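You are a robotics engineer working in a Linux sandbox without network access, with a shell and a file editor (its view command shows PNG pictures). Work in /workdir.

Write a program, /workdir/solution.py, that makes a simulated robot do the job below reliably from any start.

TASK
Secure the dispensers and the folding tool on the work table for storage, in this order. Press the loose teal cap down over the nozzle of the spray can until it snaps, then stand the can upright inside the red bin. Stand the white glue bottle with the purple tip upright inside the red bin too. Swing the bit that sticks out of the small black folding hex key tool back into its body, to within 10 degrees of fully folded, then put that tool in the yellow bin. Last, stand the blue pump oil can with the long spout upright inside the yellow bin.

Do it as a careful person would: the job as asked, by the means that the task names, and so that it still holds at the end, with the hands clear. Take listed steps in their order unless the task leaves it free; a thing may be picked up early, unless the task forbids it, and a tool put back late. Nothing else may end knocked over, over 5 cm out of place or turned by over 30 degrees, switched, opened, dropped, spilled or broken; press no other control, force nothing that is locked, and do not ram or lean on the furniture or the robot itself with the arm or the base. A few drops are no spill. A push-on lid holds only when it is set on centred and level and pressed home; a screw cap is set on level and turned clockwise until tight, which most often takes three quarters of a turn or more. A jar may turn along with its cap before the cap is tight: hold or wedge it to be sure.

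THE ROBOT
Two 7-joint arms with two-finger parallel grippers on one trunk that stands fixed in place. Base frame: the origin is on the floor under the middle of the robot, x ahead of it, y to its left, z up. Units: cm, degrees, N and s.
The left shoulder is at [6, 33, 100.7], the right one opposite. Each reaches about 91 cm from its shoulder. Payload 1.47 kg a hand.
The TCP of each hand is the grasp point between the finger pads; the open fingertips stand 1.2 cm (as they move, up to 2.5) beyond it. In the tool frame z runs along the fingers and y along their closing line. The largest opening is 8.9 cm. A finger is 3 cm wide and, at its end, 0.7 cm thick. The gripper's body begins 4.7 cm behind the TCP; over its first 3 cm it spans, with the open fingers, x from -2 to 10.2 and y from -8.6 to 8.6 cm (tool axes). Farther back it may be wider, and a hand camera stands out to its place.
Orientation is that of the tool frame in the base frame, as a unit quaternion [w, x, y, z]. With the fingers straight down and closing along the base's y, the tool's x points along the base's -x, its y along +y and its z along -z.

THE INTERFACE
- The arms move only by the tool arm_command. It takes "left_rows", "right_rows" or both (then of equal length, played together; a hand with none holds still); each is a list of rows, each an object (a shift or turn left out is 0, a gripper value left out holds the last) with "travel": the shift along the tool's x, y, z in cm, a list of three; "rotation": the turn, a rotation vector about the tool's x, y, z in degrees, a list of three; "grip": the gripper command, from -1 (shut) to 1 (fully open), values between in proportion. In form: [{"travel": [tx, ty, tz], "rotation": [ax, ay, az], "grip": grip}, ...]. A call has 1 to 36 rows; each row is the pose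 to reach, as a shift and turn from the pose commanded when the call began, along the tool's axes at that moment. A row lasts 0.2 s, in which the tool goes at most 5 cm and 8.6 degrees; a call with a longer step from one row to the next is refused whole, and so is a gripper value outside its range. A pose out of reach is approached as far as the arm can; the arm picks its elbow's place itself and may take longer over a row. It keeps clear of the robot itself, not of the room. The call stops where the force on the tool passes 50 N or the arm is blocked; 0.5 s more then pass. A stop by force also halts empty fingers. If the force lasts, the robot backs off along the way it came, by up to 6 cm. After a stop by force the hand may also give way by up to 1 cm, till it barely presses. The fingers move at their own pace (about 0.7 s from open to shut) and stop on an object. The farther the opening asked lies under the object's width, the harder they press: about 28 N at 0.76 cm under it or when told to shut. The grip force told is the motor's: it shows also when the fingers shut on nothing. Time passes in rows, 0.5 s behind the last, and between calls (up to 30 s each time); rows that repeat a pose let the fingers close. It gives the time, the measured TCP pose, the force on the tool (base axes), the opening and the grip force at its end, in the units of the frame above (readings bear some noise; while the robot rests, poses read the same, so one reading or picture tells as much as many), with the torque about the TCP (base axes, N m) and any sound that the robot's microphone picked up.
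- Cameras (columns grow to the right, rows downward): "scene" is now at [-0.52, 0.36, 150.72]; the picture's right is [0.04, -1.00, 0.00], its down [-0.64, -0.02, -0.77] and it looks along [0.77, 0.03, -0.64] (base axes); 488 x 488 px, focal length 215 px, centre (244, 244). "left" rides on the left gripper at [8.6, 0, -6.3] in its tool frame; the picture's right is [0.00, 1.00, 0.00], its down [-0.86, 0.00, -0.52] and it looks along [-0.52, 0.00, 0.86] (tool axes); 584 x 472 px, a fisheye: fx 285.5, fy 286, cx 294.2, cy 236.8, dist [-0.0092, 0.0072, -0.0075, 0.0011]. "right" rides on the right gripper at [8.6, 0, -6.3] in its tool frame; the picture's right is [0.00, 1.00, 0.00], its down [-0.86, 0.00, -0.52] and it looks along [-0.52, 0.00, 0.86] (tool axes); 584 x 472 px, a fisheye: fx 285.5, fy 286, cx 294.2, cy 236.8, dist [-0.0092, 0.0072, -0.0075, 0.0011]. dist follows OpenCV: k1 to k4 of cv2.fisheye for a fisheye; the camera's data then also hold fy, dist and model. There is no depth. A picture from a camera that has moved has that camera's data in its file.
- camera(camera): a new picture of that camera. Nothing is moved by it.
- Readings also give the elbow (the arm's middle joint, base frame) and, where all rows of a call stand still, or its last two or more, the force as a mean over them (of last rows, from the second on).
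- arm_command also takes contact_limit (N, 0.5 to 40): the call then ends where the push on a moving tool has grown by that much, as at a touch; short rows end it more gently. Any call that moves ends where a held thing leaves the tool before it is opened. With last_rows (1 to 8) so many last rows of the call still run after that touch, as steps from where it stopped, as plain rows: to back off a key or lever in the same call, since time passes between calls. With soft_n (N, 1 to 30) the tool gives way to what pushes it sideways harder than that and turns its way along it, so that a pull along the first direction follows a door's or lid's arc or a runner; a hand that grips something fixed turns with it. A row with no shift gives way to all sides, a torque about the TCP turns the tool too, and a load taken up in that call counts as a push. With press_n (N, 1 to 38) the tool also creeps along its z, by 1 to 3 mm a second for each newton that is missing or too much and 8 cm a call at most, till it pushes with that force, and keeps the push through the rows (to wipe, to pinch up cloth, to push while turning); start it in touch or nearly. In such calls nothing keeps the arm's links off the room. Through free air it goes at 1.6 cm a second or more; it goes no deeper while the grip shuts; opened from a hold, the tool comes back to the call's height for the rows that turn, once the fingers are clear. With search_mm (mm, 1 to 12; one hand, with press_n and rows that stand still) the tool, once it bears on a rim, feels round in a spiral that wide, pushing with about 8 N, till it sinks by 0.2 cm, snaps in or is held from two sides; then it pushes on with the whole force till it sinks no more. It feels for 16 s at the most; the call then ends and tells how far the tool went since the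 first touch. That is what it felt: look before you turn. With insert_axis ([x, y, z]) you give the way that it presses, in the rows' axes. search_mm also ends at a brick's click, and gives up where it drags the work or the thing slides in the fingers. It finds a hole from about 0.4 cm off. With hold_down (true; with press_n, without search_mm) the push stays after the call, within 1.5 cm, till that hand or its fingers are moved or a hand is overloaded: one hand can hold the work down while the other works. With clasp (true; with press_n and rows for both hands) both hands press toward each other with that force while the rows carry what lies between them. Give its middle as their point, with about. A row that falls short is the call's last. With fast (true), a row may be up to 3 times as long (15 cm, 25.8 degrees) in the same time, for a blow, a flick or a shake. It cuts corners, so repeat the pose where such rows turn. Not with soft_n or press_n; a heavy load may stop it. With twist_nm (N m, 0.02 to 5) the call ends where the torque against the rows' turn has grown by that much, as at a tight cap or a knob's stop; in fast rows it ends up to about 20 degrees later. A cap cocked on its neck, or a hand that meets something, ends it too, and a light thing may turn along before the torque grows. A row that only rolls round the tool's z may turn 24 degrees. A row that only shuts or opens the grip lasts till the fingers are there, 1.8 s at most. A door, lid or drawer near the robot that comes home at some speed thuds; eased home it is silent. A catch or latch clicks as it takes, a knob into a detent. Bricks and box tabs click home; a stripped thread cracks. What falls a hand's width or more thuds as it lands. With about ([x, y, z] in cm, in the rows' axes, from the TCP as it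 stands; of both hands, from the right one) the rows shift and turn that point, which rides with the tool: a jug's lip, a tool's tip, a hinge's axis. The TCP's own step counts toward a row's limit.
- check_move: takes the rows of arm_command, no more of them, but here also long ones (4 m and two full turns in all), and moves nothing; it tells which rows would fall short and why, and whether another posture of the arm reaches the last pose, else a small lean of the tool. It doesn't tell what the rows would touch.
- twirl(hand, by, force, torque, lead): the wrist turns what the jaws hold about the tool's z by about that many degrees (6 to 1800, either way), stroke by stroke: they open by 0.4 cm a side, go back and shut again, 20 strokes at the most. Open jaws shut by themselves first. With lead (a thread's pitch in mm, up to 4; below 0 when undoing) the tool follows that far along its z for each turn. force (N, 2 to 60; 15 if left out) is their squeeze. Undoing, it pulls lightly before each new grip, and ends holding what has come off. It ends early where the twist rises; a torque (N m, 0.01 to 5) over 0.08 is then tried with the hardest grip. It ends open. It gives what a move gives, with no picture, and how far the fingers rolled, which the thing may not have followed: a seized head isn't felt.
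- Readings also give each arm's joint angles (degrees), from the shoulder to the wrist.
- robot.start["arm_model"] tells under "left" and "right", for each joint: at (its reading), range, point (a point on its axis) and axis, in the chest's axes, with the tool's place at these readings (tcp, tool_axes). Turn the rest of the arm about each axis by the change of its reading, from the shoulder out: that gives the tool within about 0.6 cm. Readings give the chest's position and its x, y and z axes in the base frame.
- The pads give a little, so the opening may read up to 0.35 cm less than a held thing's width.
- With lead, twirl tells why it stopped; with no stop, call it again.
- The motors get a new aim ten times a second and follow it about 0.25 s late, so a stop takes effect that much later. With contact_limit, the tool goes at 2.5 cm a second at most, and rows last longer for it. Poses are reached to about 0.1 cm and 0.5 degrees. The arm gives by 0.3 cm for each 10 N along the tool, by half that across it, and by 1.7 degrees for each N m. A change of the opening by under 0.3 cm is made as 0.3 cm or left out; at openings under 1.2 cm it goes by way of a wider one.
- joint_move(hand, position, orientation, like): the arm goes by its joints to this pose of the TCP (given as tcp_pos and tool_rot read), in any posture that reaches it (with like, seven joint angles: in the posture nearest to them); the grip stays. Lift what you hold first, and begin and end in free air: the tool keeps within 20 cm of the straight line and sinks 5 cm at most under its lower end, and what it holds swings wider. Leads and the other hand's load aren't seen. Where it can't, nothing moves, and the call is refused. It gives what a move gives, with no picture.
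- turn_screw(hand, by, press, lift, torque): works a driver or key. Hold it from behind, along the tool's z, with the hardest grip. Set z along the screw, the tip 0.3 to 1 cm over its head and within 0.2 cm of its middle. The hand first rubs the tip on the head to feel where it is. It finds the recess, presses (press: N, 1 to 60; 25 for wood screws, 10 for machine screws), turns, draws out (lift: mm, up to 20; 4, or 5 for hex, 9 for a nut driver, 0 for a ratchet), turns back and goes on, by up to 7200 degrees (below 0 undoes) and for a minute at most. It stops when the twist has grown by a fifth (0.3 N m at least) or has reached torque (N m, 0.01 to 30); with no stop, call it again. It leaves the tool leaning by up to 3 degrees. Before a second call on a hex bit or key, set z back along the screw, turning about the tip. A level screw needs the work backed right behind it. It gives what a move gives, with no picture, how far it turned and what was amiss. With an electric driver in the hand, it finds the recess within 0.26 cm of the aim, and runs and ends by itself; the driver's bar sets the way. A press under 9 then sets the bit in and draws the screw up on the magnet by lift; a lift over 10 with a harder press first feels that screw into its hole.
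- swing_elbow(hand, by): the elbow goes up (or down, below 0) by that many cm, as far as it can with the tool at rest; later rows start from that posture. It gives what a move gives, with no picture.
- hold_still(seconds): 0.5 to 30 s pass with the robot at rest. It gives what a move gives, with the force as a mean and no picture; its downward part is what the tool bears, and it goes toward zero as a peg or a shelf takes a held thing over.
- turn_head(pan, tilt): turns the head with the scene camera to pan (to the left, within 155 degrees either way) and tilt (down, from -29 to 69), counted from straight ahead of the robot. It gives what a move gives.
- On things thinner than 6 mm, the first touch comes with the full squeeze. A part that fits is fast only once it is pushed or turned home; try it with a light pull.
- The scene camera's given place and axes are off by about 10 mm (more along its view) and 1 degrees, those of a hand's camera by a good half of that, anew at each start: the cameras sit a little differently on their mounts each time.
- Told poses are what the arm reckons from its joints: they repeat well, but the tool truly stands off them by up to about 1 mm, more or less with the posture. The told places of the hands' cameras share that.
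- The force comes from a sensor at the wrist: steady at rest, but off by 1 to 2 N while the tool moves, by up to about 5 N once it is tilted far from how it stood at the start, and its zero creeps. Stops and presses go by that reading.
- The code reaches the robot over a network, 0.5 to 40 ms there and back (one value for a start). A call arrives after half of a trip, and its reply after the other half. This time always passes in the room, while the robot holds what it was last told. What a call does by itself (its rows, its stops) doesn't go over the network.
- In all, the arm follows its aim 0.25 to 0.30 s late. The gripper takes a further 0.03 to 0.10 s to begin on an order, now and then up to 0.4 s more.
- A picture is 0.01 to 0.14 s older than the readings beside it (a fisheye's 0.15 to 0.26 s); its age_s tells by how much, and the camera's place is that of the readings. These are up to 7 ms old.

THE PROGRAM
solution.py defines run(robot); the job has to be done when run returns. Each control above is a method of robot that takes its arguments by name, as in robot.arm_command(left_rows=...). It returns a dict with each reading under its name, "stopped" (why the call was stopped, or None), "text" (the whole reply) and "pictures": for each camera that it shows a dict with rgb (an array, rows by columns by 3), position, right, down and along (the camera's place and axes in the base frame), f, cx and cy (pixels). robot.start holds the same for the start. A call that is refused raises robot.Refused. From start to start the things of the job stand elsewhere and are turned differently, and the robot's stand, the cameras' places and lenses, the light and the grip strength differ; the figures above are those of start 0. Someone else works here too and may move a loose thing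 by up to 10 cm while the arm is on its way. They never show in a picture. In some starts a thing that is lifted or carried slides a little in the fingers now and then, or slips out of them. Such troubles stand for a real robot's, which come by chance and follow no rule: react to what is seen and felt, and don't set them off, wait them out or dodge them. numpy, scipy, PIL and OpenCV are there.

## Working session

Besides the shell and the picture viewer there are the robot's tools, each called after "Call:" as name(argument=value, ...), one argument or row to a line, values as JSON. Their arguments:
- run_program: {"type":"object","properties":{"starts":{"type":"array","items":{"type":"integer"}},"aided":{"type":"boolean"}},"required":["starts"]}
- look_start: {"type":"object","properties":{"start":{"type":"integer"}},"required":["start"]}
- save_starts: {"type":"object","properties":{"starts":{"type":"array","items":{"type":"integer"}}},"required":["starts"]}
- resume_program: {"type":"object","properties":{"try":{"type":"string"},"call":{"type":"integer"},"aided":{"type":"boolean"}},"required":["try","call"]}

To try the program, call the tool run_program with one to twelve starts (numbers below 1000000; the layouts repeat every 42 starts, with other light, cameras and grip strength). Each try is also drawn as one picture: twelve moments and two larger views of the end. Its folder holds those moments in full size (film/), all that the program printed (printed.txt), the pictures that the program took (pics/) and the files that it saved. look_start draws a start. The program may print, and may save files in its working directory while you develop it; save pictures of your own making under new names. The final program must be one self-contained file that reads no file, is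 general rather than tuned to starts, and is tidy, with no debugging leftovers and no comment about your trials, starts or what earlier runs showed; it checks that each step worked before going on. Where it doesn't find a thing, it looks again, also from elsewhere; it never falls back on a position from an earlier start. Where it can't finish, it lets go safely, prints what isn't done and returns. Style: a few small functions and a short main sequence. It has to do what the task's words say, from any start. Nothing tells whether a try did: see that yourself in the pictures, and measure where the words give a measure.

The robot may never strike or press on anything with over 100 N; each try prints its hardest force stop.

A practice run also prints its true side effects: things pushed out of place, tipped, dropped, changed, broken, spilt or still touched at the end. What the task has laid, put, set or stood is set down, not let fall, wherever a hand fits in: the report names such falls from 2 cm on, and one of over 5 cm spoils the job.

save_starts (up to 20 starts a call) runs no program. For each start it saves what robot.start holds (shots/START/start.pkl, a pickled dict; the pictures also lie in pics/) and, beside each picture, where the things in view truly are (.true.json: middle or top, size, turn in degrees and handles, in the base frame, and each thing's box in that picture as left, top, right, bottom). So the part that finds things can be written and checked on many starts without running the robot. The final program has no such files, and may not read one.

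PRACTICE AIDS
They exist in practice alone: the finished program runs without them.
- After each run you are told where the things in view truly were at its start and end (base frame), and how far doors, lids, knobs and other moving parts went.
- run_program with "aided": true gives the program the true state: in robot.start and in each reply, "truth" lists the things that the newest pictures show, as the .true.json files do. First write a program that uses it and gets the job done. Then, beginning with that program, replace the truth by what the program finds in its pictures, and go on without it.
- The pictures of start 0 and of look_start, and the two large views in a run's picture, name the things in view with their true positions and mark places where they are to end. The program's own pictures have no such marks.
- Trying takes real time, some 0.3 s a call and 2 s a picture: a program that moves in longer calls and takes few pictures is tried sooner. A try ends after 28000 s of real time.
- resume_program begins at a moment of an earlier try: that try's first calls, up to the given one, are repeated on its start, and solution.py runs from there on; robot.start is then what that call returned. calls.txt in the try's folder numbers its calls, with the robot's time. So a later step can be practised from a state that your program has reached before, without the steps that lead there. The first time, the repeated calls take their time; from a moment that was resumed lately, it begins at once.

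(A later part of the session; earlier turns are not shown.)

Call:
run_program(
  starts=[0,1,5,6,12,13,14,17,18,19,26,30],
  aided=true,
)

```text
start 0: the program ran to its end; ended at 443 s after 290 calls; force stops 0; side effects: none; picture: runs/032_start0/film.png
truly, at the start (base frame, cm): contact cleaner can middle [60.6, 7.5, 79.6], turned -45.0 degrees; glue bottle middle [71.9, -36.4, 80.2], turned -20.0 degrees; folding hex key tool middle [71.6, 16.9, 72.6], turned 35.0 degrees; parts bin middle [65.0, 37.1, 77.7], turned -147.0 degrees; oil can middle [76.3, -55.2, 80.8], turned 32.0 degrees; parts bin middle [67.8, -13.7, 77.7], turned -161.0 degrees
truly, at the end (base frame, cm): contact cleaner can middle [65.8, -7.8, 80.0], turned -41.0 degrees; glue bottle middle [68.1, -15.6, 80.6], turned 65.0 degrees; fold-out cross-head bit middle [61.9, 40.5, 73.1], turned to 0.1 degrees (shut 0.0, open 180.0); folding hex key tool middle [63.1, 41.1, 73.0], turned 123.0 degrees; parts bin middle [65.0, 37.1, 77.7], turned -147.0 degrees; oil can middle [66.7, 30.3, 81.2], turned 75.0 degrees
truly, parts that move: fold-out cross-head bit turns from 0 (shut) to 180 (open) degrees: 178 at the start, -0 to 178 on the way, 0.1 at the end; five millimetre hex key turns from 0 (shut) to 180 (open) degrees: 0 at the start, 0 to 0.1 on the way, 0.1 at the end; six millimetre hex key turns from 0 (shut) to 180 (open) degrees: 0 at the start, 0 to 0.1 on the way, 0.1 at the end; four millimetre hex key turns from 0 (shut) to 180 (open) degrees: 0 at the start, 0 to 0.1 on the way, 0.1 at the end; three millimetre hex key turns from 0 (shut) to 180 (open) degrees: 0 at the start, 0 to 0.1 on the way, 0.1 at the end; two millimetre hex key turns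 from 0 (shut) to 180 (open) degrees: 0 at the start, 0 to 0.1 on the way, 0.1 at the end; hand vacuum switch turns from -11 (shut) to 11 (open) degrees: -11 at the start, -11 to -11 on the way, -11 at the end; dust cup release button slides from 0 (shut) to 3 (open) mm: -0 at the start, -0 to -0 on the way, -0 at the end

start 1: the program ran to its end; ended at 466 s after 297 calls; force stops 0; side effects: none; picture: runs/032_start1/film.png
truly, at the start (base frame, cm): contact cleaner can middle [52.3, 4.5, 79.6], turned 19.0 degrees; parts bin top [55.5, -14.3, 71.9], turned 98.0 degrees; glue bottle middle [50.0, -35.5, 80.2], turned -84.0 degrees; folding hex key tool middle [65.1, 10.7, 72.6], turned -23.0 degrees; parts bin middle [55.6, 39.3, 77.7], turned 123.0 degrees; oil can middle [52.4, -55.2, 80.8], turned 89.0 degrees; parts bin top [55.6, 39.3, 71.9], turned 123.0 degrees; lid middle [52.0, 18.0, 73.8], turned 90.0 degrees; parts bin middle [55.5, -14.3, 77.7], turned 98.0 degrees
truly, at the end (base frame, cm): contact cleaner can middle [62.0, -13.6, 80.0], turned 17.0 degrees; glue bottle middle [53.0, -14.8, 80.6], turned -68.0 degrees; fold-out cross-head bit middle [59.4, 41.4, 73.1], turned to 0.1 degrees (shut 0.0, open 180.0); folding hex key tool middle [59.9, 42.6, 73.0], turned 169.0 degrees; parts bin middle [55.6, 39.3, 77.7], turned 123.0 degrees; oil can middle [51.3, 33.9, 81.2], turned 80.0 degrees; grey fan plug middle [50.0, -77.5, 93.0], turned -180.0 degrees; three millimetre hex key middle [58.5, 40.8, 73.1], turned to 0.1 degrees (shut 0.0, open 180.0)
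truly, parts that move: fold-out cross-head bit turns from 0 (shut) to 180 (open) degrees: 178 at the start, -0 to 178 on the way, 0.1 at the end; five millimetre hex key turns from 0 (shut) to 180 (open) degrees: 0 at the start, 0 to 0.1 on the way, 0.1 at the end; six millimetre hex key turns from 0 (shut) to 180 (open) degrees: 0 at the start, 0 to 0.1 on the way, 0.1 at the end; four millimetre hex key turns from 0 (shut) to 180 (open) degrees: 0 at the start, 0 to 0.1 on the way, 0.1 at the end; hand vacuum switch turns from -11 (shut) to 11 (open) degrees: -11 at the start, -11 to -11 on the way, -11 at the end; dust cup release button slides from 0 (shut) to 3 (open) mm: -0 at the start, -0 to -0 on the way, -0 at the end; fan rotor turns from 0 (shut) to 360 (open) degrees: -0 at the start, -0 to -0 on the way, -0 at the end; two millimetre hex key turns from 0 (shut) to 180 (open) degrees: 0 at the start, 0 to 0.1 on the way, 0.1 at the end

start 5: the program ran to its end; ended at 548 s after 338 calls; force stops 0; side effects: none; picture: runs/032_start5/film.png
truly, at the start (base frame, cm): contact cleaner can middle [71.8, 21.6, 79.6], turned -24.0 degrees; parts bin top [61.9, -3.9, 71.9], turned 71.0 degrees; glue bottle middle [61.4, -29.6, 80.2], turned 142.0 degrees; folding hex key tool middle [57.3, 13.0, 72.6], turned -153.0 degrees; parts bin middle [60.8, 40.1, 77.7], turned -3.0 degrees; oil can middle [66.4, -54.8, 80.8], turned -16.0 degrees; lid middle [57.0, 23.0, 73.8], turned 90.0 degrees; six millimetre hex key middle [55.8, 14.6, 72.7], turned to 0.0 degrees (shut 0.0, open 180.0); parts bin middle [61.9, -3.9, 77.7], turned 71.0 degrees
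truly, at the end (base frame, cm): contact cleaner can middle [67.9, -6.4, 80.0], turned -28.0 degrees; glue bottle middle [60.3, -4.0, 80.6], turned 161.0 degrees; fold-out cross-head bit middle [56.0, 7.7, 72.3], turned to 171.2 degrees (shut 0.0, open 180.0); folding hex key tool middle [61.1, 6.4, 72.6], turned 78.0 degrees; parts bin middle [60.8, 40.1, 77.7], turned -3.0 degrees; oil can middle [66.4, -54.8, 80.8], turned -16.0 degrees; parts bin top [60.8, 40.1, 71.9], turned -3.0 degrees; grey fan plug middle [55.0, -72.5, 93.0], turned 180.0 degrees
truly, parts that move: six millimetre hex key turns from 0 (shut) to 180 (open) degrees: 0 at the start, 0 to 1.1 on the way, 1.1 at the end; fold-out cross-head bit turns from 0 (shut) to 180 (open) degrees: 178 at the start, 171.2 to 180 on the way, 171.2 at the end; five millimetre hex key turns from 0 (shut) to 180 (open) degrees: 0 at the start, 0 to 0.8 on the way, 0.8 at the end; fan rotor turns from 0 (shut) to 360 (open) degrees: -0 at the start, -0 to -0 on the way, -0 at the end; hand vacuum switch turns from -11 (shut) to 11 (open) degrees: -11 at the start, -11 to -11 on the way, -11 at the end; four millimetre hex key turns from 0 (shut) to 180 (open) degrees: 0 at the start, 0 to 1.6 on the way, 1.6 at the end; two millimetre hex key turns from 0 (shut) to 180 (open) degrees: 0 at the start, 0 to 2.1 on the way, 2.1 at the end; three millimetre hex key turns from 0 (shut) to 180 (open) degrees: 0 at the start, 0 to 12.9 on the way, 12.9 at the end
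Stopped: no hand can get at the tool. Not done: folding the tool and putting it in the yellow bin; standing the oil can in the yellow bin

start 6: the program ran to its end; ended at 496 s after 326 calls; force stops 0; side effects: none; picture: runs/032_start6/film.png
truly, at the start (base frame, cm): contact cleaner can middle [51.8, 28.3, 79.6], turned -17.0 degrees; parts bin top [43.3, -1.3, 71.9], turned 86.0 degrees; glue bottle middle [40.4, -18.7, 80.2], turned 150.0 degrees; fold-out cross-head bit middle [40.9, 19.3, 72.5], turned to 178.0 degrees (shut 0.0, open 180.0); folding hex key tool middle [46.1, 18.6, 72.6], turned 84.0 degrees; parts bin middle [39.4, 52.5, 77.7], turned 103.0 degrees; oil can middle [60.8, -45.0, 80.8], turned -175.0 degrees; parts bin top [39.4, 52.5, 71.9], turned 103.0 degrees; lid middle [37.0, 33.0, 73.8], turned 90.0 degrees; parts bin middle [43.3, -1.3, 77.7], turned 86.0 degrees; five millimetre hex key middle [48.1, 18.1, 72.7], turned to 0.0 degrees (shut 0.0, open 180.0); black hand vacuum plug middle [64.5, 25.0, 73.4], turned -25.0 degrees; spare nozzle wheel middle [35.3, 1.2, 72.4], turned 86.0 degrees; spare nozzle wheel middle [35.6, -4.3, 72.4], turned 86.0 degrees
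truly, at the end (base frame, cm): contact cleaner can middle [49.5, -1.7, 80.0], turned -20.0 degrees; glue bottle middle [41.7, -3.3, 80.6], turned 146.0 degrees; fold-out cross-head bit middle [44.2, 53.5, 73.1], turned to 0.1 degrees (shut 0.0, open 180.0); folding hex key tool middle [44.3, 52.1, 73.0], turned 13.0 degrees; parts bin middle [39.4, 52.5, 77.7], turned 103.0 degrees; oil can middle [38.9, 50.7, 81.2], turned 157.0 degrees; parts bin top [39.4, 52.5, 71.9], turned 103.0 degrees; grey fan plug middle [35.0, -62.5, 93.0], turned 180.0 degrees; four millimetre hex key middle [43.9, 49.9, 73.0], turned to 2.7 degrees (shut 0.0, open 180.0); five millimetre hex key middle [44.5, 50.0, 73.0], turned to 2.2 degrees (shut 0.0, open 180.0); six millimetre hex key middle [45.4, 50.2, 73.0], turned to 1.7 degrees (shut 0.0, open 180.0); two millimetre hex key middle [43.0, 54.0, 73.1], turned to 1.6 degrees (shut 0.0, open 180.0); three millimetre hex key middle [44.8, 54.4, 73.1], turned to 0.4 degrees (shut 0.0, open 180.0); fan cord middle [55.8, -49.3, 74.9]
truly, parts that move: fold-out cross-head bit turns from 0 (shut) to 180 (open) degrees: 178 at the start, -0 to 178 on the way, 0.1 at the end; five millimetre hex key turns from 0 (shut) to 180 (open) degrees: 0 at the start, 0 to 2.2 on the way, 2.2 at the end; six millimetre hex key turns from 0 (shut) to 180 (open) degrees: 0 at the start, 0 to 1.7 on the way, 1.7 at the end; hand vacuum switch turns from -11 (shut) to 11 (open) degrees: -11 at the start, -11 to -11 on the way, -11 at the end; fan rotor turns from 0 (shut) to 360 (open) degrees: -0 at the start, -0 to -0 on the way, -0 at the end; four millimetre hex key turns from 0 (shut) to 180 (open) degrees: 0 at the start, 0 to 2.7 on the way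, 2.7 at the end; three millimetre hex key turns from 0 (shut) to 180 (open) degrees: 0 at the start, 0 to 0.4 on the way, 0.4 at the end; two millimetre hex key turns from 0 (shut) to 180 (open) degrees: 0 at the start, 0 to 1.6 on the way, 1.6 at the end

start 12: the program ran to its end; ended at 448 s after 293 calls; force stops 0; side effects: none; picture: runs/032_start12/film.png
truly, at the start (base frame, cm): contact cleaner can middle [54.4, 14.5, 79.6], turned -79.0 degrees; parts bin top [62.7, -13.8, 71.9], turned -95.0 degrees; glue bottle middle [56.7, -31.9, 80.2], turned 138.0 degrees; folding hex key tool middle [68.1, 11.5, 72.6], turned 52.0 degrees; parts bin middle [62.4, 41.4, 77.7], turned 86.0 degrees; oil can middle [60.1, -55.8, 80.8], turned -44.0 degrees; parts bin top [62.4, 41.4, 71.9], turned 86.0 degrees; lid middle [57.0, 23.0, 73.8], turned 90.0 degrees; parts bin middle [62.7, -13.8, 77.7], turned -95.0 degrees
truly, at the end (base frame, cm): contact cleaner can middle [56.6, -13.3, 80.0], turned -85.0 degrees; glue bottle middle [65.1, -14.2, 80.6], turned 100.0 degrees; fold-out cross-head bit middle [66.6, 40.3, 73.1], turned to 0.1 degrees (shut 0.0, open 180.0); folding hex key tool middle [66.9, 41.6, 73.0], turned 177.0 degrees; parts bin middle [62.4, 41.4, 77.7], turned 86.0 degrees; oil can middle [55.9, 39.8, 81.2], turned 44.0 degrees; parts bin top [62.4, 41.4, 71.9], turned 86.0 degrees; grey fan plug middle [55.0, -72.5, 93.0], turned 180.0 degrees; lid middle [56.6, -13.3, 87.2], turned 83.0 degrees
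truly, parts that move: fold-out cross-head bit turns from 0 (shut) to 180 (open) degrees: 178 at the start, -0 to 178 on the way, 0.1 at the end; five millimetre hex key turns from 0 (shut) to 180 (open) degrees: 0 at the start, 0 to 0.1 on the way, 0.1 at the end; six millimetre hex key turns from 0 (shut) to 180 (open) degrees: 0 at the start, 0 to 0.1 on the way, 0.1 at the end; four millimetre hex key turns from 0 (shut) to 180 (open) degrees: 0 at the start, 0 to 0.1 on the way, 0.1 at the end; three millimetre hex key turns from 0 (shut) to 180 (open) degrees: 0 at the start, 0 to 0.1 on the way, 0.1 at the end; fan rotor turns from 0 (shut) to 360 (open) degrees: -0 at the start, -0 to -0 on the way, -0 at the end; hand vacuum switch turns from -11 (shut) to 11 (open) degrees: -11 at the start, -11 to -11 on the way, -11 at the end; two millimetre hex key turns from 0 (shut) to 180 (open) degrees: 0 at the start, 0 to 0.1 on the way, 0.1 at the end

start 13: the program ran to its end; ended at 723 s after 440 calls; force stops 0; side effects: none; picture: runs/032_start13/film.png
truly, at the start (base frame, cm): contact cleaner can middle [40.5, 8.0, 79.6], turned -40.0 degrees; parts bin top [41.1, -10.9, 71.9], turned -105.0 degrees; glue bottle middle [48.0, -28.2, 80.2], turned 142.0 degrees; fold-out cross-head bit middle [45.9, 24.5, 72.5], turned to 178.0 degrees (shut 0.0, open 180.0); folding hex key tool middle [47.5, 19.5, 72.6], turned 20.0 degrees; parts bin middle [42.5, 43.1, 77.7], turned 34.0 degrees; oil can middle [57.7, -52.7, 80.8], turned -38.0 degrees; parts bin top [42.5, 43.1, 71.9], turned 34.0 degrees; parts bin middle [41.1, -10.9, 77.7], turned -105.0 degrees; spare nozzle wheel middle [49.2, -9.4, 72.4], turned -105.0 degrees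; spare nozzle wheel middle [48.5, -14.9, 72.4], turned -105.0 degrees; hand vacuum cord middle [62.6, -12.5, 72.1]; silver hand vacuum middle [73.4, -14.3, 79.7], turned 85.0 degrees; lid middle [37.0, 23.0, 73.8], turned 90.0 degrees; five millimetre hex key middle [47.9, 17.5, 72.7], turned to 0.0 degrees (shut 0.0, open 180.0); six millimetre hex key middle [48.8, 17.8, 72.7], turned to 0.0 degrees (shut 0.0, open 180.0)
truly, at the end (base frame, cm): contact cleaner can middle [35.1, -9.2, 80.0], turned 17.0 degrees; glue bottle middle [42.5, -11.3, 80.6], turned -179.0 degrees; fold-out cross-head bit middle [45.5, 39.2, 73.1], turned to 0.1 degrees (shut 0.0, open 180.0); folding hex key tool middle [45.1, 37.9, 73.0], turned -11.0 degrees; parts bin middle [42.5, 43.1, 77.7], turned 34.0 degrees; oil can middle [40.1, 49.5, 81.2], turned -91.0 degrees; parts bin top [42.5, 43.1, 71.9], turned 34.0 degrees; grey fan plug middle [35.0, -72.5, 93.0], turned -180.0 degrees; two millimetre hex key middle [44.6, 40.2, 73.1], turned to 0.1 degrees (shut 0.0, open 180.0); four millimetre hex key middle [43.8, 36.1, 73.0], turned to 0.1 degrees (shut 0.0, open 180.0); three millimetre hex key middle [46.4, 39.8, 73.1], turned to 0.1 degrees (shut 0.0, open 180.0); five millimetre hex key middle [44.4, 35.9, 73.0], turned to 0.1 degrees (shut 0.0, open 180.0); six millimetre hex key middle [45.3, 35.8, 73.0], turned to 0.1 degrees (shut 0.0, open 180.0); lid middle [35.1, -9.2, 87.2], turned 147.0 degrees
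truly, parts that move: fold-out cross-head bit turns from 0 (shut) to 180 (open) degrees: 178 at the start, -0 to 178 on the way, 0.1 at the end; five millimetre hex key turns from 0 (shut) to 180 (open) degrees: 0 at the start, 0 to 0.1 on the way, 0.1 at the end; six millimetre hex key turns from 0 (shut) to 180 (open) degrees: 0 at the start, 0 to 0.1 on the way, 0.1 at the end; hand vacuum switch turns from -11 (shut) to 11 (open) degrees: -11 at the start, -11 to -11 on the way, -11 at the end; dust cup release button slides from 0 (shut) to 3 (open) mm: -0 at the start, -0 to -0 on the way, -0 at the end; fan rotor turns from 0 (shut) to 360 (open) degrees: -0 at the start, -0 to -0 on the way, -0 at the end; four millimetre hex key turns from 0 (shut) to 180 (open) degrees: 0 at the start, 0 to 0.1 on the way, 0.1 at the end; three millimetre hex key turns from 0 (shut) to 180 (open) degrees: 0 at the start, 0 to 0.1 on the way, 0.1 at the end

start 14: the program ran to its end; ended at 374 s after 248 calls; force stops 0; side effects: none; picture: runs/032_start14/film.png
truly, at the start (base frame, cm): contact cleaner can middle [66.9, 20.7, 79.6], turned -5.0 degrees; parts bin top [61.2, -8.8, 71.9], turned 117.0 degrees; glue bottle middle [60.5, -27.3, 80.2], turned -165.0 degrees; fold-out cross-head bit middle [71.6, 15.6, 72.5], turned to 178.0 degrees (shut 0.0, open 180.0); folding hex key tool middle [72.3, 10.4, 72.6], turned 10.0 degrees; parts bin middle [65.9, 43.9, 77.7], turned 16.0 degrees; oil can middle [78.6, -57.7, 80.8], turned 66.0 degrees; parts bin middle [61.2, -8.8, 77.7], turned 117.0 degrees
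truly, at the end (base frame, cm): contact cleaner can middle [66.8, -6.1, 80.0], turned -3.0 degrees; parts bin top [61.2, -8.8, 71.9], turned 117.0 degrees; glue bottle middle [59.7, -9.8, 80.6], turned 161.0 degrees; fold-out cross-head bit middle [67.3, 39.6, 73.1], turned to 0.1 degrees (shut 0.0, open 180.0); folding hex key tool middle [68.3, 38.8, 73.0], turned 61.0 degrees; parts bin middle [65.9, 43.9, 77.7], turned 16.0 degrees; oil can middle [78.6, -57.7, 80.8], turned 66.0 degrees; parts bin top [65.9, 43.9, 71.9], turned 16.0 degrees; grey fan plug middle [55.0, -72.5, 93.0], turned -180.0 degrees
truly, parts that move: fold-out cross-head bit turns from 0 (shut) to 180 (open) degrees: 178 at the start, -0 to 178 on the way, 0.1 at the end; four millimetre hex key turns from 0 (shut) to 180 (open) degrees: 0 at the start, 0 to 0.1 on the way, 0.1 at the end; five millimetre hex key turns from 0 (shut) to 180 (open) degrees: 0 at the start, 0 to 0.1 on the way, 0.1 at the end; six millimetre hex key turns from 0 (shut) to 180 (open) degrees: 0 at the start, 0 to 0.1 on the way, 0.1 at the end; fan rotor turns from 0 (shut) to 360 (open) degrees: -0 at the start, -0 to -0 on the way, -0 at the end; hand vacuum switch turns from -11 (shut) to 11 (open) degrees: -11 at the start, -11 to -11 on the way, -11 at the end; three millimetre hex key turns from 0 (shut) to 180 (open) degrees: 0 at the start, 0 to 0.1 on the way, 0.1 at the end; two millimetre hex key turns from 0 (shut) to 180 (open) degrees: 0 at the start, 0 to 0.1 on the way, 0.1 at the end
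Stopped: no hand can get at the oil can. Not done: standing the oil can in the yellow bin

start 17: the program ran to its end; ended at 515 s after 338 calls; force stops 0; side effects: none; picture: runs/032_start17/film.png
truly, at the start (base frame, cm): contact cleaner can middle [42.6, 27.3, 79.6], turned -135.0 degrees; parts bin top [33.4, 1.5, 71.9], turned 5.0 degrees; glue bottle middle [34.8, -26.3, 80.2], turned -48.0 degrees; folding hex key tool middle [69.6, 20.5, 72.6], turned -32.0 degrees; parts bin middle [36.4, 48.7, 77.7], turned 4.0 degrees; oil can middle [41.4, -43.9, 80.8], turned 161.0 degrees; parts bin top [36.4, 48.7, 71.9], turned 4.0 degrees; parts bin middle [33.4, 1.5, 77.7], turned 5.0 degrees; lid middle [32.0, 28.0, 73.8], turned 90.0 degrees; spare nozzle wheel middle [34.7, 9.9, 72.4], turned 5.0 degrees; hand vacuum cord middle [57.6, -7.5, 72.1]; spare nozzle wheel middle [29.3, 8.7, 72.4], turned 5.0 degrees; silver hand vacuum middle [68.4, -9.3, 79.7], turned 85.0 degrees; black hand vacuum plug middle [59.5, 20.0, 73.4], turned -25.0 degrees
truly, at the end (base frame, cm): contact cleaner can middle [34.0, -4.9, 80.0], turned -129.0 degrees; parts bin top [33.4, 1.5, 71.9], turned 5.0 degrees; glue bottle middle [35.3, 4.0, 80.6], turned 3.0 degrees; fold-out cross-head bit middle [36.4, 51.6, 73.1], turned to 0.1 degrees (shut 0.0, open 180.0); folding hex key tool middle [35.6, 52.6, 73.0], turned -131.0 degrees; parts bin middle [36.4, 48.7, 77.7], turned 4.0 degrees; oil can middle [39.0, 41.5, 81.2], turned 141.0 degrees; grey fan plug middle [30.0, -67.5, 93.0], turned -180.0 degrees; three millimetre hex key middle [36.5, 50.5, 73.1], turned to 0.1 degrees (shut 0.0, open 180.0); two millimetre hex key middle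 [37.7, 51.9, 73.1], turned to 0.1 degrees (shut 0.0, open 180.0); six millimetre hex key middle [33.6, 53.5, 73.0], turned to 0.1 degrees (shut 0.0, open 180.0); five millimetre hex key middle [34.2, 54.2, 73.0], turned to 0.1 degrees (shut 0.0, open 180.0); four millimetre hex key middle [34.6, 54.7, 73.0], turned to 0.1 degrees (shut 0.0, open 180.0); fan cord middle [50.8, -54.2, 74.9]; lid middle [34.0, -4.9, 87.2], turned 54.0 degrees
truly, parts that move: fold-out cross-head bit turns from 0 (shut) to 180 (open) degrees: 178 at the start, -0 to 178 on the way, 0.1 at the end; four millimetre hex key turns from 0 (shut) to 180 (open) degrees: 0 at the start, 0 to 0.1 on the way, 0.1 at the end; five millimetre hex key turns from 0 (shut) to 180 (open) degrees: 0 at the start, 0 to 0.1 on the way, 0.1 at the end; six millimetre hex key turns from 0 (shut) to 180 (open) degrees: 0 at the start, 0 to 0.1 on the way, 0.1 at the end; hand vacuum switch turns from -11 (shut) to 11 (open) degrees: -11 at the start, -11 to -11 on the way, -11 at the end; dust cup release button slides from 0 (shut) to 3 (open) mm: -0 at the start, -0 to -0 on the way, -0 at the end; fan rotor turns from 0 (shut) to 360 (open) degrees: -0 at the start, -0 to -0 on the way, -0 at the end; two millimetre hex key turns from 0 (shut) to 180 (open) degrees: 0 at the start, 0 to 0.1 on the way, 0.1 at the end

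start 18: the program ran to its end; ended at 451 s after 297 calls; force stops 0; side effects: none; picture: runs/032_start18/film.png
truly, at the start (base frame, cm): contact cleaner can middle [52.7, 24.0, 79.6], turned 59.0 degrees; parts bin top [45.2, -1.7, 71.9], turned -168.0 degrees; glue bottle middle [37.9, -28.2, 80.2], turned -151.0 degrees; folding hex key tool middle [59.0, 11.6, 72.6], turned -2.0 degrees; parts bin middle [52.6, 49.5, 77.7], turned 168.0 degrees; oil can middle [64.7, -48.2, 80.8], turned 177.0 degrees; parts bin top [52.6, 49.5, 71.9], turned 168.0 degrees; lid middle [42.0, 28.0, 73.8], turned 90.0 degrees; parts bin middle [45.2, -1.7, 77.7], turned -168.0 degrees; spare nozzle wheel middle [45.0, -10.1, 72.4], turned -168.0 degrees; spare nozzle wheel middle [50.2, -8.3, 72.4], turned -168.0 degrees
truly, at the end (base frame, cm): contact cleaner can middle [43.8, 4.3, 80.0], turned 52.0 degrees; parts bin top [45.2, -1.7, 71.9], turned -168.0 degrees; glue bottle middle [43.7, -4.6, 80.6], turned -124.0 degrees; folding hex key tool middle [52.9, 54.1, 73.0], turned -102.0 degrees; parts bin middle [52.6, 49.5, 77.7], turned 168.0 degrees; oil can middle [54.4, 47.6, 81.2], turned -150.0 degrees; grey fan plug middle [40.0, -67.5, 93.0], turned 180.0 degrees; six millimetre hex key middle [50.8, 54.0, 73.0], turned to 0.1 degrees (shut 0.0, open 180.0); five millimetre hex key middle [50.9, 54.8, 73.0], turned to 0.1 degrees (shut 0.0, open 180.0); four millimetre hex key middle [51.1, 55.5, 73.0], turned to 0.1 degrees (shut 0.0, open 180.0)
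truly, parts that move: fold-out cross-head bit turns from 0 (shut) to 180 (open) degrees: 178 at the start, -0 to 178 on the way, 0.1 at the end; four millimetre hex key turns from 0 (shut) to 180 (open) degrees: 0 at the start, 0 to 0.1 on the way, 0.1 at the end; five millimetre hex key turns from 0 (shut) to 180 (open) degrees: 0 at the start, 0 to 0.1 on the way, 0.1 at the end; six millimetre hex key turns from 0 (shut) to 180 (open) degrees: 0 at the start, 0 to 0.1 on the way, 0.1 at the end; fan rotor turns from 0 (shut) to 360 (open) degrees: -0 at the start, -0 to -0 on the way, -0 at the end; three millimetre hex key turns from 0 (shut) to 180 (open) degrees: 0 at the start, 0 to 0.1 on the way, 0.1 at the end; two millimetre hex key turns from 0 (shut) to 180 (open) degrees: 0 at the start, 0 to 0.1 on the way, 0.1 at the end; hand vacuum switch turns from -11 (shut) to 11 (open) degrees: -11 at the start, -11 to -11 on the way, -11 at the end

start 19: the program ran to its end; ended at 462 s after 304 calls; force stops 0; side effects: none; picture: runs/032_start19/film.png
truly, at the start (base frame, cm): contact cleaner can middle [47.8, 18.7, 79.6], turned 33.0 degrees; parts bin top [53.0, 0.0, 71.9], turned -180.0 degrees; glue bottle middle [52.0, -18.1, 80.2], turned 98.0 degrees; folding hex key tool middle [59.9, 24.3, 72.6], turned -62.0 degrees; parts bin middle [48.4, 51.1, 77.7], turned 0.0 degrees; oil can middle [68.2, -44.8, 80.8], turned 1.0 degrees; parts bin top [48.4, 51.1, 71.9], turned 0.0 degrees; lid middle [47.0, 33.0, 73.8], turned 90.0 degrees; parts bin middle [53.0, 0.0, 77.7], turned -180.0 degrees; six millimetre hex key middle [58.3, 22.8, 72.7], turned to 0.0 degrees (shut 0.0, open 180.0); spare nozzle wheel middle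 [51.0, -8.2, 72.4], turned -180.0 degrees; spare nozzle wheel middle [56.5, -7.5, 72.4], turned -180.0 degrees
truly, at the end (base frame, cm): contact cleaner can middle [52.7, 6.3, 80.0], turned 34.0 degrees; parts bin top [53.0, 0.0, 71.9], turned -180.0 degrees; glue bottle middle [53.0, -1.5, 80.6], turned 90.0 degrees; fold-out cross-head bit middle [47.6, 46.7, 73.1], turned to 0.1 degrees (shut 0.0, open 180.0); folding hex key tool middle [48.9, 46.5, 73.0], turned 90.0 degrees; parts bin middle [48.4, 51.1, 77.7], turned 0.0 degrees; oil can middle [46.7, 52.1, 81.2], turned 54.0 degrees; grey fan plug middle [45.0, -62.5, 93.0], turned -180.0 degrees; four millimetre hex key middle [51.0, 45.6, 73.0], turned to 0.1 degrees (shut 0.0, open 180.0); five millimetre hex key middle [51.0, 46.3, 73.0], turned to 0.1 degrees (shut 0.0, open 180.0); six millimetre hex key middle [51.0, 47.2, 73.0], turned to 0.1 degrees (shut 0.0, open 180.0)
truly, parts that move: six millimetre hex key turns from 0 (shut) to 180 (open) degrees: 0 at the start, 0 to 0.1 on the way, 0.1 at the end; fold-out cross-head bit turns from 0 (shut) to 180 (open) degrees: 178 at the start, -0 to 178 on the way, 0.1 at the end; five millimetre hex key turns from 0 (shut) to 180 (open) degrees: 0 at the start, 0 to 0.1 on the way, 0.1 at the end; fan rotor turns from 0 (shut) to 360 (open) degrees: -0 at the start, -0 to -0 on the way, -0 at the end; four millimetre hex key turns from 0 (shut) to 180 (open) degrees: 0 at the start, 0 to 0.1 on the way, 0.1 at the end; two millimetre hex key turns from 0 (shut) to 180 (open) degrees: 0 at the start, 0 to 0.1 on the way, 0.1 at the end; three millimetre hex key turns from 0 (shut) to 180 (open) degrees: 0 at the start, 0 to 0.1 on the way, 0.1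 at the end; hand vacuum switch turns from -11 (shut) to 11 (open) degrees: -11 at the start, -11 to -11 on the way, -11 at the end

start 26: the program ran to its end; ended at 510 s after 325 calls; force stops 0; side effects: none; picture: runs/032_start26/film.png
truly, at the start (base frame, cm): contact cleaner can middle [58.1, 6.9, 79.6], turned -97.0 degrees; glue bottle middle [57.9, -21.0, 80.2], turned 86.0 degrees; folding hex key tool middle [77.2, 19.0, 72.6], turned -3.0 degrees; parts bin middle [67.6, 45.0, 77.7], turned 96.0 degrees; oil can middle [85.7, -44.3, 80.8], turned 142.0 degrees; parts bin top [67.6, 45.0, 71.9], turned 96.0 degrees; lid middle [62.0, 28.0, 73.8], turned 90.0 degrees
truly, at the end (base frame, cm): contact cleaner can middle [71.8, -9.6, 80.0], turned -95.0 degrees; parts bin top [72.1, -3.5, 71.9], turned -4.0 degrees; glue bottle middle [70.4, -1.1, 80.6], turned -4.0 degrees; folding hex key tool middle [72.2, 44.7, 73.0], turned -174.0 degrees; parts bin middle [67.6, 45.0, 77.7], turned 96.0 degrees; oil can middle [66.2, 42.7, 81.2], turned 138.0 degrees; parts bin top [67.6, 45.0, 71.9], turned 96.0 degrees; grey fan plug middle [60.0, -67.5, 93.0], turned 180.0 degrees
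truly, parts that move: fold-out cross-head bit turns from 0 (shut) to 180 (open) degrees: 178 at the start, -0 to 178 on the way, 0.1 at the end; five millimetre hex key turns from 0 (shut) to 180 (open) degrees: 0 at the start, 0 to 7.6 on the way, 7.6 at the end; six millimetre hex key turns from 0 (shut) to 180 (open) degrees: 0 at the start, 0 to 8.3 on the way, 8.3 at the end; four millimetre hex key turns from 0 (shut) to 180 (open) degrees: 0 at the start, 0 to 8.7 on the way, 8.7 at the end; three millimetre hex key turns from 0 (shut) to 180 (open) degrees: 0 at the start, 0 to 9 on the way, 9 at the end; two millimetre hex key turns from 0 (shut) to 180 (open) degrees: 0 at the start, 0 to 9 on the way, 9 at the end; hand vacuum switch turns from -11 (shut) to 11 (open) degrees: -11 at the start, -11 to -11 on the way, -11 at the end; dust cup release button slides from 0 (shut) to 3 (open) mm: -0 at the start, -0 to -0 on the way, -0 at the end

start 30: the program ran to its end; ended at 652 s after 433 calls; force stops 0; side effects: none; picture: runs/032_start30/film.png
truly, at the start (base frame, cm): contact cleaner can middle [43.3, 27.3, 79.6], turned 119.0 degrees; parts bin top [35.9, -3.7, 71.9], turned 118.0 degrees; glue bottle middle [37.5, -21.2, 80.2], turned 141.0 degrees; fold-out cross-head bit middle [34.6, 15.1, 72.5], turned to 178.0 degrees (shut 0.0, open 180.0); folding hex key tool middle [39.7, 16.6, 72.6], turned 109.0 degrees; parts bin middle [36.2, 51.3, 77.7], turned -99.0 degrees; oil can middle [56.4, -52.1, 80.9], turned 1.0 degrees; parts bin top [36.2, 51.3, 71.9], turned -99.0 degrees; lid middle [32.0, 28.0, 73.8], turned 90.0 degrees; parts bin middle [35.9, -3.7, 77.7], turned 118.0 degrees; hand vacuum switch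 middle [76.1, -10.0, 86.4], turned to -11.0 degrees (shut -11.0, open 11.0); steel parts dish middle [70.0, 47.5, 72.3], turned 94.0 degrees; black hand vacuum plug middle [59.5, 20.0, 73.4], turned -25.0 degrees; six millimetre hex key middle [41.5, 17.8, 72.7], turned to 0.0 degrees (shut 0.0, open 180.0); five millimetre hex key middle [41.8, 17.0, 72.7], turned to 0.0 degrees (shut 0.0, open 180.0); four millimetre hex key middle [42.0, 16.4, 72.7], turned to 0.0 degrees (shut 0.0, open 180.0)
truly, at the end (base frame, cm): contact cleaner can middle [42.4, 2.6, 80.4], turned 95.0 degrees; glue bottle middle [34.8, -6.4, 80.6], turned 117.0 degrees; fold-out cross-head bit middle [39.2, 51.1, 73.1], turned to 0.4 degrees (shut 0.0, open 180.0); folding hex key tool middle [39.8, 49.9, 73.0], turned 36.0 degrees; parts bin middle [36.2, 51.3, 77.7], turned -99.0 degrees; oil can middle [29.3, 54.7, 81.2], turned -57.0 degrees; parts bin top [36.2, 51.3, 71.9], turned -99.0 degrees; grey fan plug middle [30.0, -67.5, 93.0], turned 180.0 degrees; four millimetre hex key middle [40.2, 47.7, 73.0], turned to 0.1 degrees (shut 0.0, open 180.0); five millimetre hex key middle [40.8, 48.1, 73.0], turned to 0.1 degrees (shut 0.0, open 180.0); six millimetre hex key middle [41.5, 48.6, 73.0], turned to 0.1 degrees (shut 0.0, open 180.0); two millimetre hex key middle [37.8, 51.1, 73.1], turned to 0.1 degrees (shut 0.0, open 180.0); three millimetre hex key middle [39.3, 52.2, 73.1], turned to 0.1 degrees (shut 0.0, open 180.0); fan cord middle [50.7, -54.4, 74.9]
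truly, parts that move: fold-out cross-head bit turns from 0 (shut) to 180 (open) degrees: 178 at the start, -0 to 178 on the way, 0.4 at the end; hand vacuum switch turns from -11 (shut) to 11 (open) degrees: -11 at the start, -11 to -11 on the way, -11 at the end; six millimetre hex key turns from 0 (shut) to 180 (open) degrees: 0 at the start, 0 to 0.1 on the way, 0.1 at the end; five millimetre hex key turns from 0 (shut) to 180 (open) degrees: 0 at the start, 0 to 0.1 on the way, 0.1 at the end; four millimetre hex key turns from 0 (shut) to 180 (open) degrees: 0 at the start, 0 to 0.1 on the way, 0.1 at the end; two millimetre hex key turns from 0 (shut) to 180 (open) degrees: 0 at the start, 0 to 0.1 on the way, 0.1 at the end; three millimetre hex key turns from 0 (shut) to 180 (open) degrees: 0 at the start, 0 to 0.1 on the way, 0.1 at the end; dust cup release button slides from 0 (shut) to 3 (open) mm: -0 at the start, -0 to -0 on the way, -0 at the end
```

```bash
cd /workdir; grep -v '  hold' runs/032_start5/log.txt | tail -60 | cut -c1-190; echo; grep -v '  hold' runs/032_start14/log.txt | tail -12| cut -c1-190; grep -v '  hold' runs/032_start14/log.txt | grep 'oil can'| cut -c1-190
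```

```text
[232 314s] plan tool folding left grasp [4] gap 1.8 (4s)
[237 325s]   see tool n1 q 0.62 [57.01 13.46 71.45] face 1.17/0.33 yaw -63 tilt 0 bit 0.54 keys 0.17 tbit 178.0 moved 0.4 err [-0.29  0.46] -0.0 ttilt 1
[239 330s] grab l [56.89 13.82 74.25] w 4.13 F [0.3 0.2 0. ] q [ 22  34  -1 111   1  36 136] (0s)
[240 332s] pick l [56.9  13.77 76.96] w 4.13 F [ 0.1  0.2 -1.7] q [ 22  30  -1 111   1  39 136] (0s)
[240 332s]   way tool rows 16 high 8 top 16 x 9/23/17 m 19
[241 336s] carry l [67.3   9.71 77.08] w 4.08 F [ 0.9  1.1 -1.2] q [16 50  6 77 -6 54 99] (0s)
[242 338s]   way tool rows 16 high 16 top 22 x 17/17/17 m 32
[243 342s] carry l [67.71 11.6  89.97] w 4.08 F [ 0.7  0.2 -3.9] q [-18  60  32  64  39  81  65] (0s)
[245 350s]   sweep at [67.    9.   89.55] pitch 68 yaw -105
[251 372s] fold False bit 180.0 keys [0.0, 0.0, 0.0, 0.0, 0.7] depth [np.float64(2.93)] (0s)
[251 372s]   way tool rows 15 high 10 top 23 x 17/20/20 m 22
[252 376s] carry l [70.44  9.64 77.1 ] w 4.08 F [ 0.5  0.1 -1.8] q [17 57  5 64 -5 59 82] (0s)
[253 378s]   let_go tool w 4.08 z 1.29 at [70.41  9.66]
[255 382s] set_down True l [69.52  9.95 98.3 ] w 5.15 F [ 0.4  0.  -0.2] q [18 49  4 42 -3 89 81] (0s)
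[255 382s] put_aside  (0s)
[261 390s]   see yellow bin n2 q 0.90 [60.66 39.87 71.45] face 0.67/0.00 yaw -93 tilt 0 moved 0.0 err [-0.14 -0.23] 0.1 ttilt 0
[267 395s]   see tool n2 q 0.79 [70.51  9.57 71.45] face 1.13/0.27 yaw -128 tilt 0 bit 0.88 keys 0.06 tbit 178.4 moved 0.7 err [0.01 0.27] 0.6 ttilt 1
[267 395s]   see tool on edge n2 q 0.51 [85.32 16.65 71.45] face 0.19/0.09 yaw -123 tilt 0  
[267 395s]   see fallen tool n2 q 0.51 lean 90 ttilt 1 err [14.82  7.35  0.9 ]
[267 395s] plan tool folding left grasp [4] gap 2.2 (1s)
[272 403s]   see tool n1 q 0.48 [70.33  9.28 71.45] face 1.28/0.44 yaw -131 tilt 0 bit 0.77 keys 0.07 tbit 178.4 moved 0.3 err [-0.17 -0.02] -1.9 ttilt 1
[274 409s] grab l [70.95  9.98 74.27] w 4.13 F [ 0.8 -0.2 -0.2] q [20 61 -2 61  2 58 70] (0s)
[275 410s] pick l [70.94 10.15 77.  ] w 4.13 F [ 0.5  0.4 -1.9] q [21 58 -2 61  2 61 70] (0s)
[275 410s]   way tool rows 12 high 8 top 16 x 24/24/17 m 5
[276 414s] carry l [67.21  9.78 77.  ] w 4.08 F [ 0.6  1.9 -1.4] q [24 49 -4 77  4 53 93] (0s)
[277 415s]   way tool rows 16 high 16 top 22 x 17/17/17 m 32
[278 419s] carry l [67.73 11.6  90.  ] w 4.08 F [ 0.7 -0.5 -3.6] q [-11  57  19  64  50  85  61] (0s)
[280 430s]   sweep at [67.    9.   89.55] pitch 68 yaw -105
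[286 451s] fold False bit 180.0 keys [0.0, 0.0, 0.0, 0.6, 4.7] depth [np.float64(2.83)] (0s)
[286 451s]   way tool rows 15 high 10 top 23 x 17/20/20 m 22
[287 455s] carry l [70.37  9.65 77.04] w 4.08 F [ 0.4  0.1 -2. ] q [23 57 -6 64  6 59 77] (0s)
[288 456s]   let_go tool w 4.08 z 1.65 at [70.36  9.57]
[290 460s] set_down True l [69.48  9.86 98.46] w 5.12 F [ 0.4 -0.1 -0.3] q [23 49 -6 43  5 88 78] (0s)
[290 460s] put_aside  (0s)
[296 466s]   see yellow bin n2 q 0.90 [60.64 39.87 71.45] face 0.67/0.00 yaw -93 tilt 0 moved 0.0 err [-0.16 -0.23] 0.2 ttilt 0
[302 472s]   see tool n2 q 0.82 [70.15  9.08 71.45] face 0.86/0.31 yaw -129 tilt 0 bit 0.56 keys 0.09 tbit 174.1 moved 0.2 err [-0.15  0.38] -1.5 ttilt 1
[302 472s] plan tool folding left grasp [4] gap 1.7 (1s)
[307 481s]   see tool n1 q 0.49 [70.12  8.7  71.45] face 1.22/0.38 yaw -128 tilt 0 bit 0.71 keys 0.08 tbit 174.1 moved 0.4 err [-0.18  0.  ] -1.4 ttilt 1
[309 486s] grab l [70.63  9.58 74.27] w 4.13 F [ 0.6  0.1 -0.1] q [21 60 -2 62  2 58 70] (0s)
[310 487s] pick l [70.55  9.67 76.97] w 4.13 F [ 0.3  0.1 -1.7] q [21 57 -2 64  2 59 70] (0s)
[310 487s]   way tool rows 12 high 8 top 16 x 24/24/17 m 11
[311 490s] carry l [67.17  9.68 77.1 ] w 4.08 F [ 0.9  0.9 -1.6] q [24 50 -4 77  4 54 94] (0s)
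[312 492s]   way tool rows 16 high 16 top 22 x 17/17/17 m 32
[313 496s] carry l [67.8  11.67 89.87] w 4.08 F [ 1.   0.6 -4.2] q [-11  58  19  63  49  85  62] (0s)
[315 506s]   sweep at [67.    9.   89.55] pitch 68 yaw -105
[321 527s] fold False bit 180.0 keys [0.1, 0.1, 0.1, 0.7, 9.8] depth [np.float64(2.98)] (0s)
[321 527s]   way tool rows 15 high 10 top 23 x 17/20/20 m 22
[322 529s]   !! arm_command stopped in row 4 (left hand): the held thing left the tool;  thud
[323 530s]   let_go tool w 0.0 z 19.28 at [68.46 11.25]
[325 532s] carry raised Lost('the tool is not in the fingers')
[325 532s] set_down raised Lost('the tool is not in the fingers')
[325 532s] put_aside raised Lost('the tool is not in the fingers')
[331 538s]   see yellow bin n2 q 0.90 [60.63 39.88 71.45] face 0.67/0.00 yaw -93 tilt 0 moved 0.0 err [-0.17 -0.22] 0.2 ttilt 0
[337 544s]   see tool n2 q 0.73 [60.98  6.44 71.45] face 1.34/0.19 yaw 167 tilt 0 bit 0.96 keys 0.09 tbit 171.2 moved 7.1 err [-0.12  0.04] -0.8 ttilt 1
[337 544s]   see tool on edge n2 q 0.52 [60.86  6.08 71.45] face 0.35/0.29 yaw 143 tilt 0  
[337 544s]   see fallen tool n2 q 0.52 lean 90 ttilt 1 err [-0.24 -0.32  0.9 ]
[337 544s] plan tool folding NONE (0s)
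[337 544s] plan tool spare_spots NONE (0s)
[337 544s] make_room raised Trouble('no hand can get at the tool')
[338 548s] real 1005

[220 339s]   let_go tool w 4.09 z 0.2 at [69.45 38.22]
[222 342s] set_down True l [69.28 38.22 98.5 ] w 5.12 F [-0.2 -0.3 -0.3] q [  2  20 -13  93  21  52 -49] (0s)
[222 342s] put_home True (1s)
[228 349s]   see yellow bin n2 q 0.84 [65.92 43.88 71.6 ] face 0.66/0.00 yaw -74 tilt 0 moved 0.0 err [ 0.02 -0.02] -0.5 ttilt 0
[234 354s]   see tool n2 q 0.85 [68.26 38.9  72.  ] face 0.31/0.23 yaw 152 tilt 0 bit 0.01 keys 0.05 tbit 0.1 moved 0.1 err [-0.04  0.1 ] 0.7 ttilt 1
[240 359s]   see yellow bin n2 q 0.82 [65.93 43.89 71.6 ] face 0.66/0.00 yaw -74 tilt 0 moved 0.0 err [ 0.03 -0.01] -0.4 ttilt 0
[247 368s]   see oil can n2 q 0.79 [ 79.63 -54.76  71.6 ] face 0.84/0.06 yaw 65 tilt 1 moved 0.2 err [-0.15  0.29] -0.7 ttilt 0
[247 368s]   see fallen oil can n2 q 0.79 lean 5 ttilt 0 err [-0.22 -0.06 -0.6 ]
[247 368s] plan oil can homes NONE (0s)
[247 368s] plan oil can spare_spots NONE (0s)
[247 368s] make_room raised Trouble('no hand can get at the oil can')
[248 374s] real 659
[43 50s]   see oil can n10 q 0.81 [ 79.79 -54.95  71.6 ] face 0.89/0.01 yaw 63 tilt 2  err [0.01 0.1 ] -3.1 ttilt 0
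[247 368s]   see oil can n2 q 0.79 [ 79.63 -54.76  71.6 ] face 0.84/0.06 yaw 65 tilt 1 moved 0.2 err [-0.15  0.29] -0.7 ttilt 0
[247 368s]   see fallen oil can n2 q 0.79 lean 5 ttilt 0 err [-0.22 -0.06 -0.6 ]
[247 368s] plan oil can homes NONE (0s)
[247 368s] plan oil can spare_spots NONE (0s)
[247 368s] make_room raised Trouble('no hand can get at the oil can')
```

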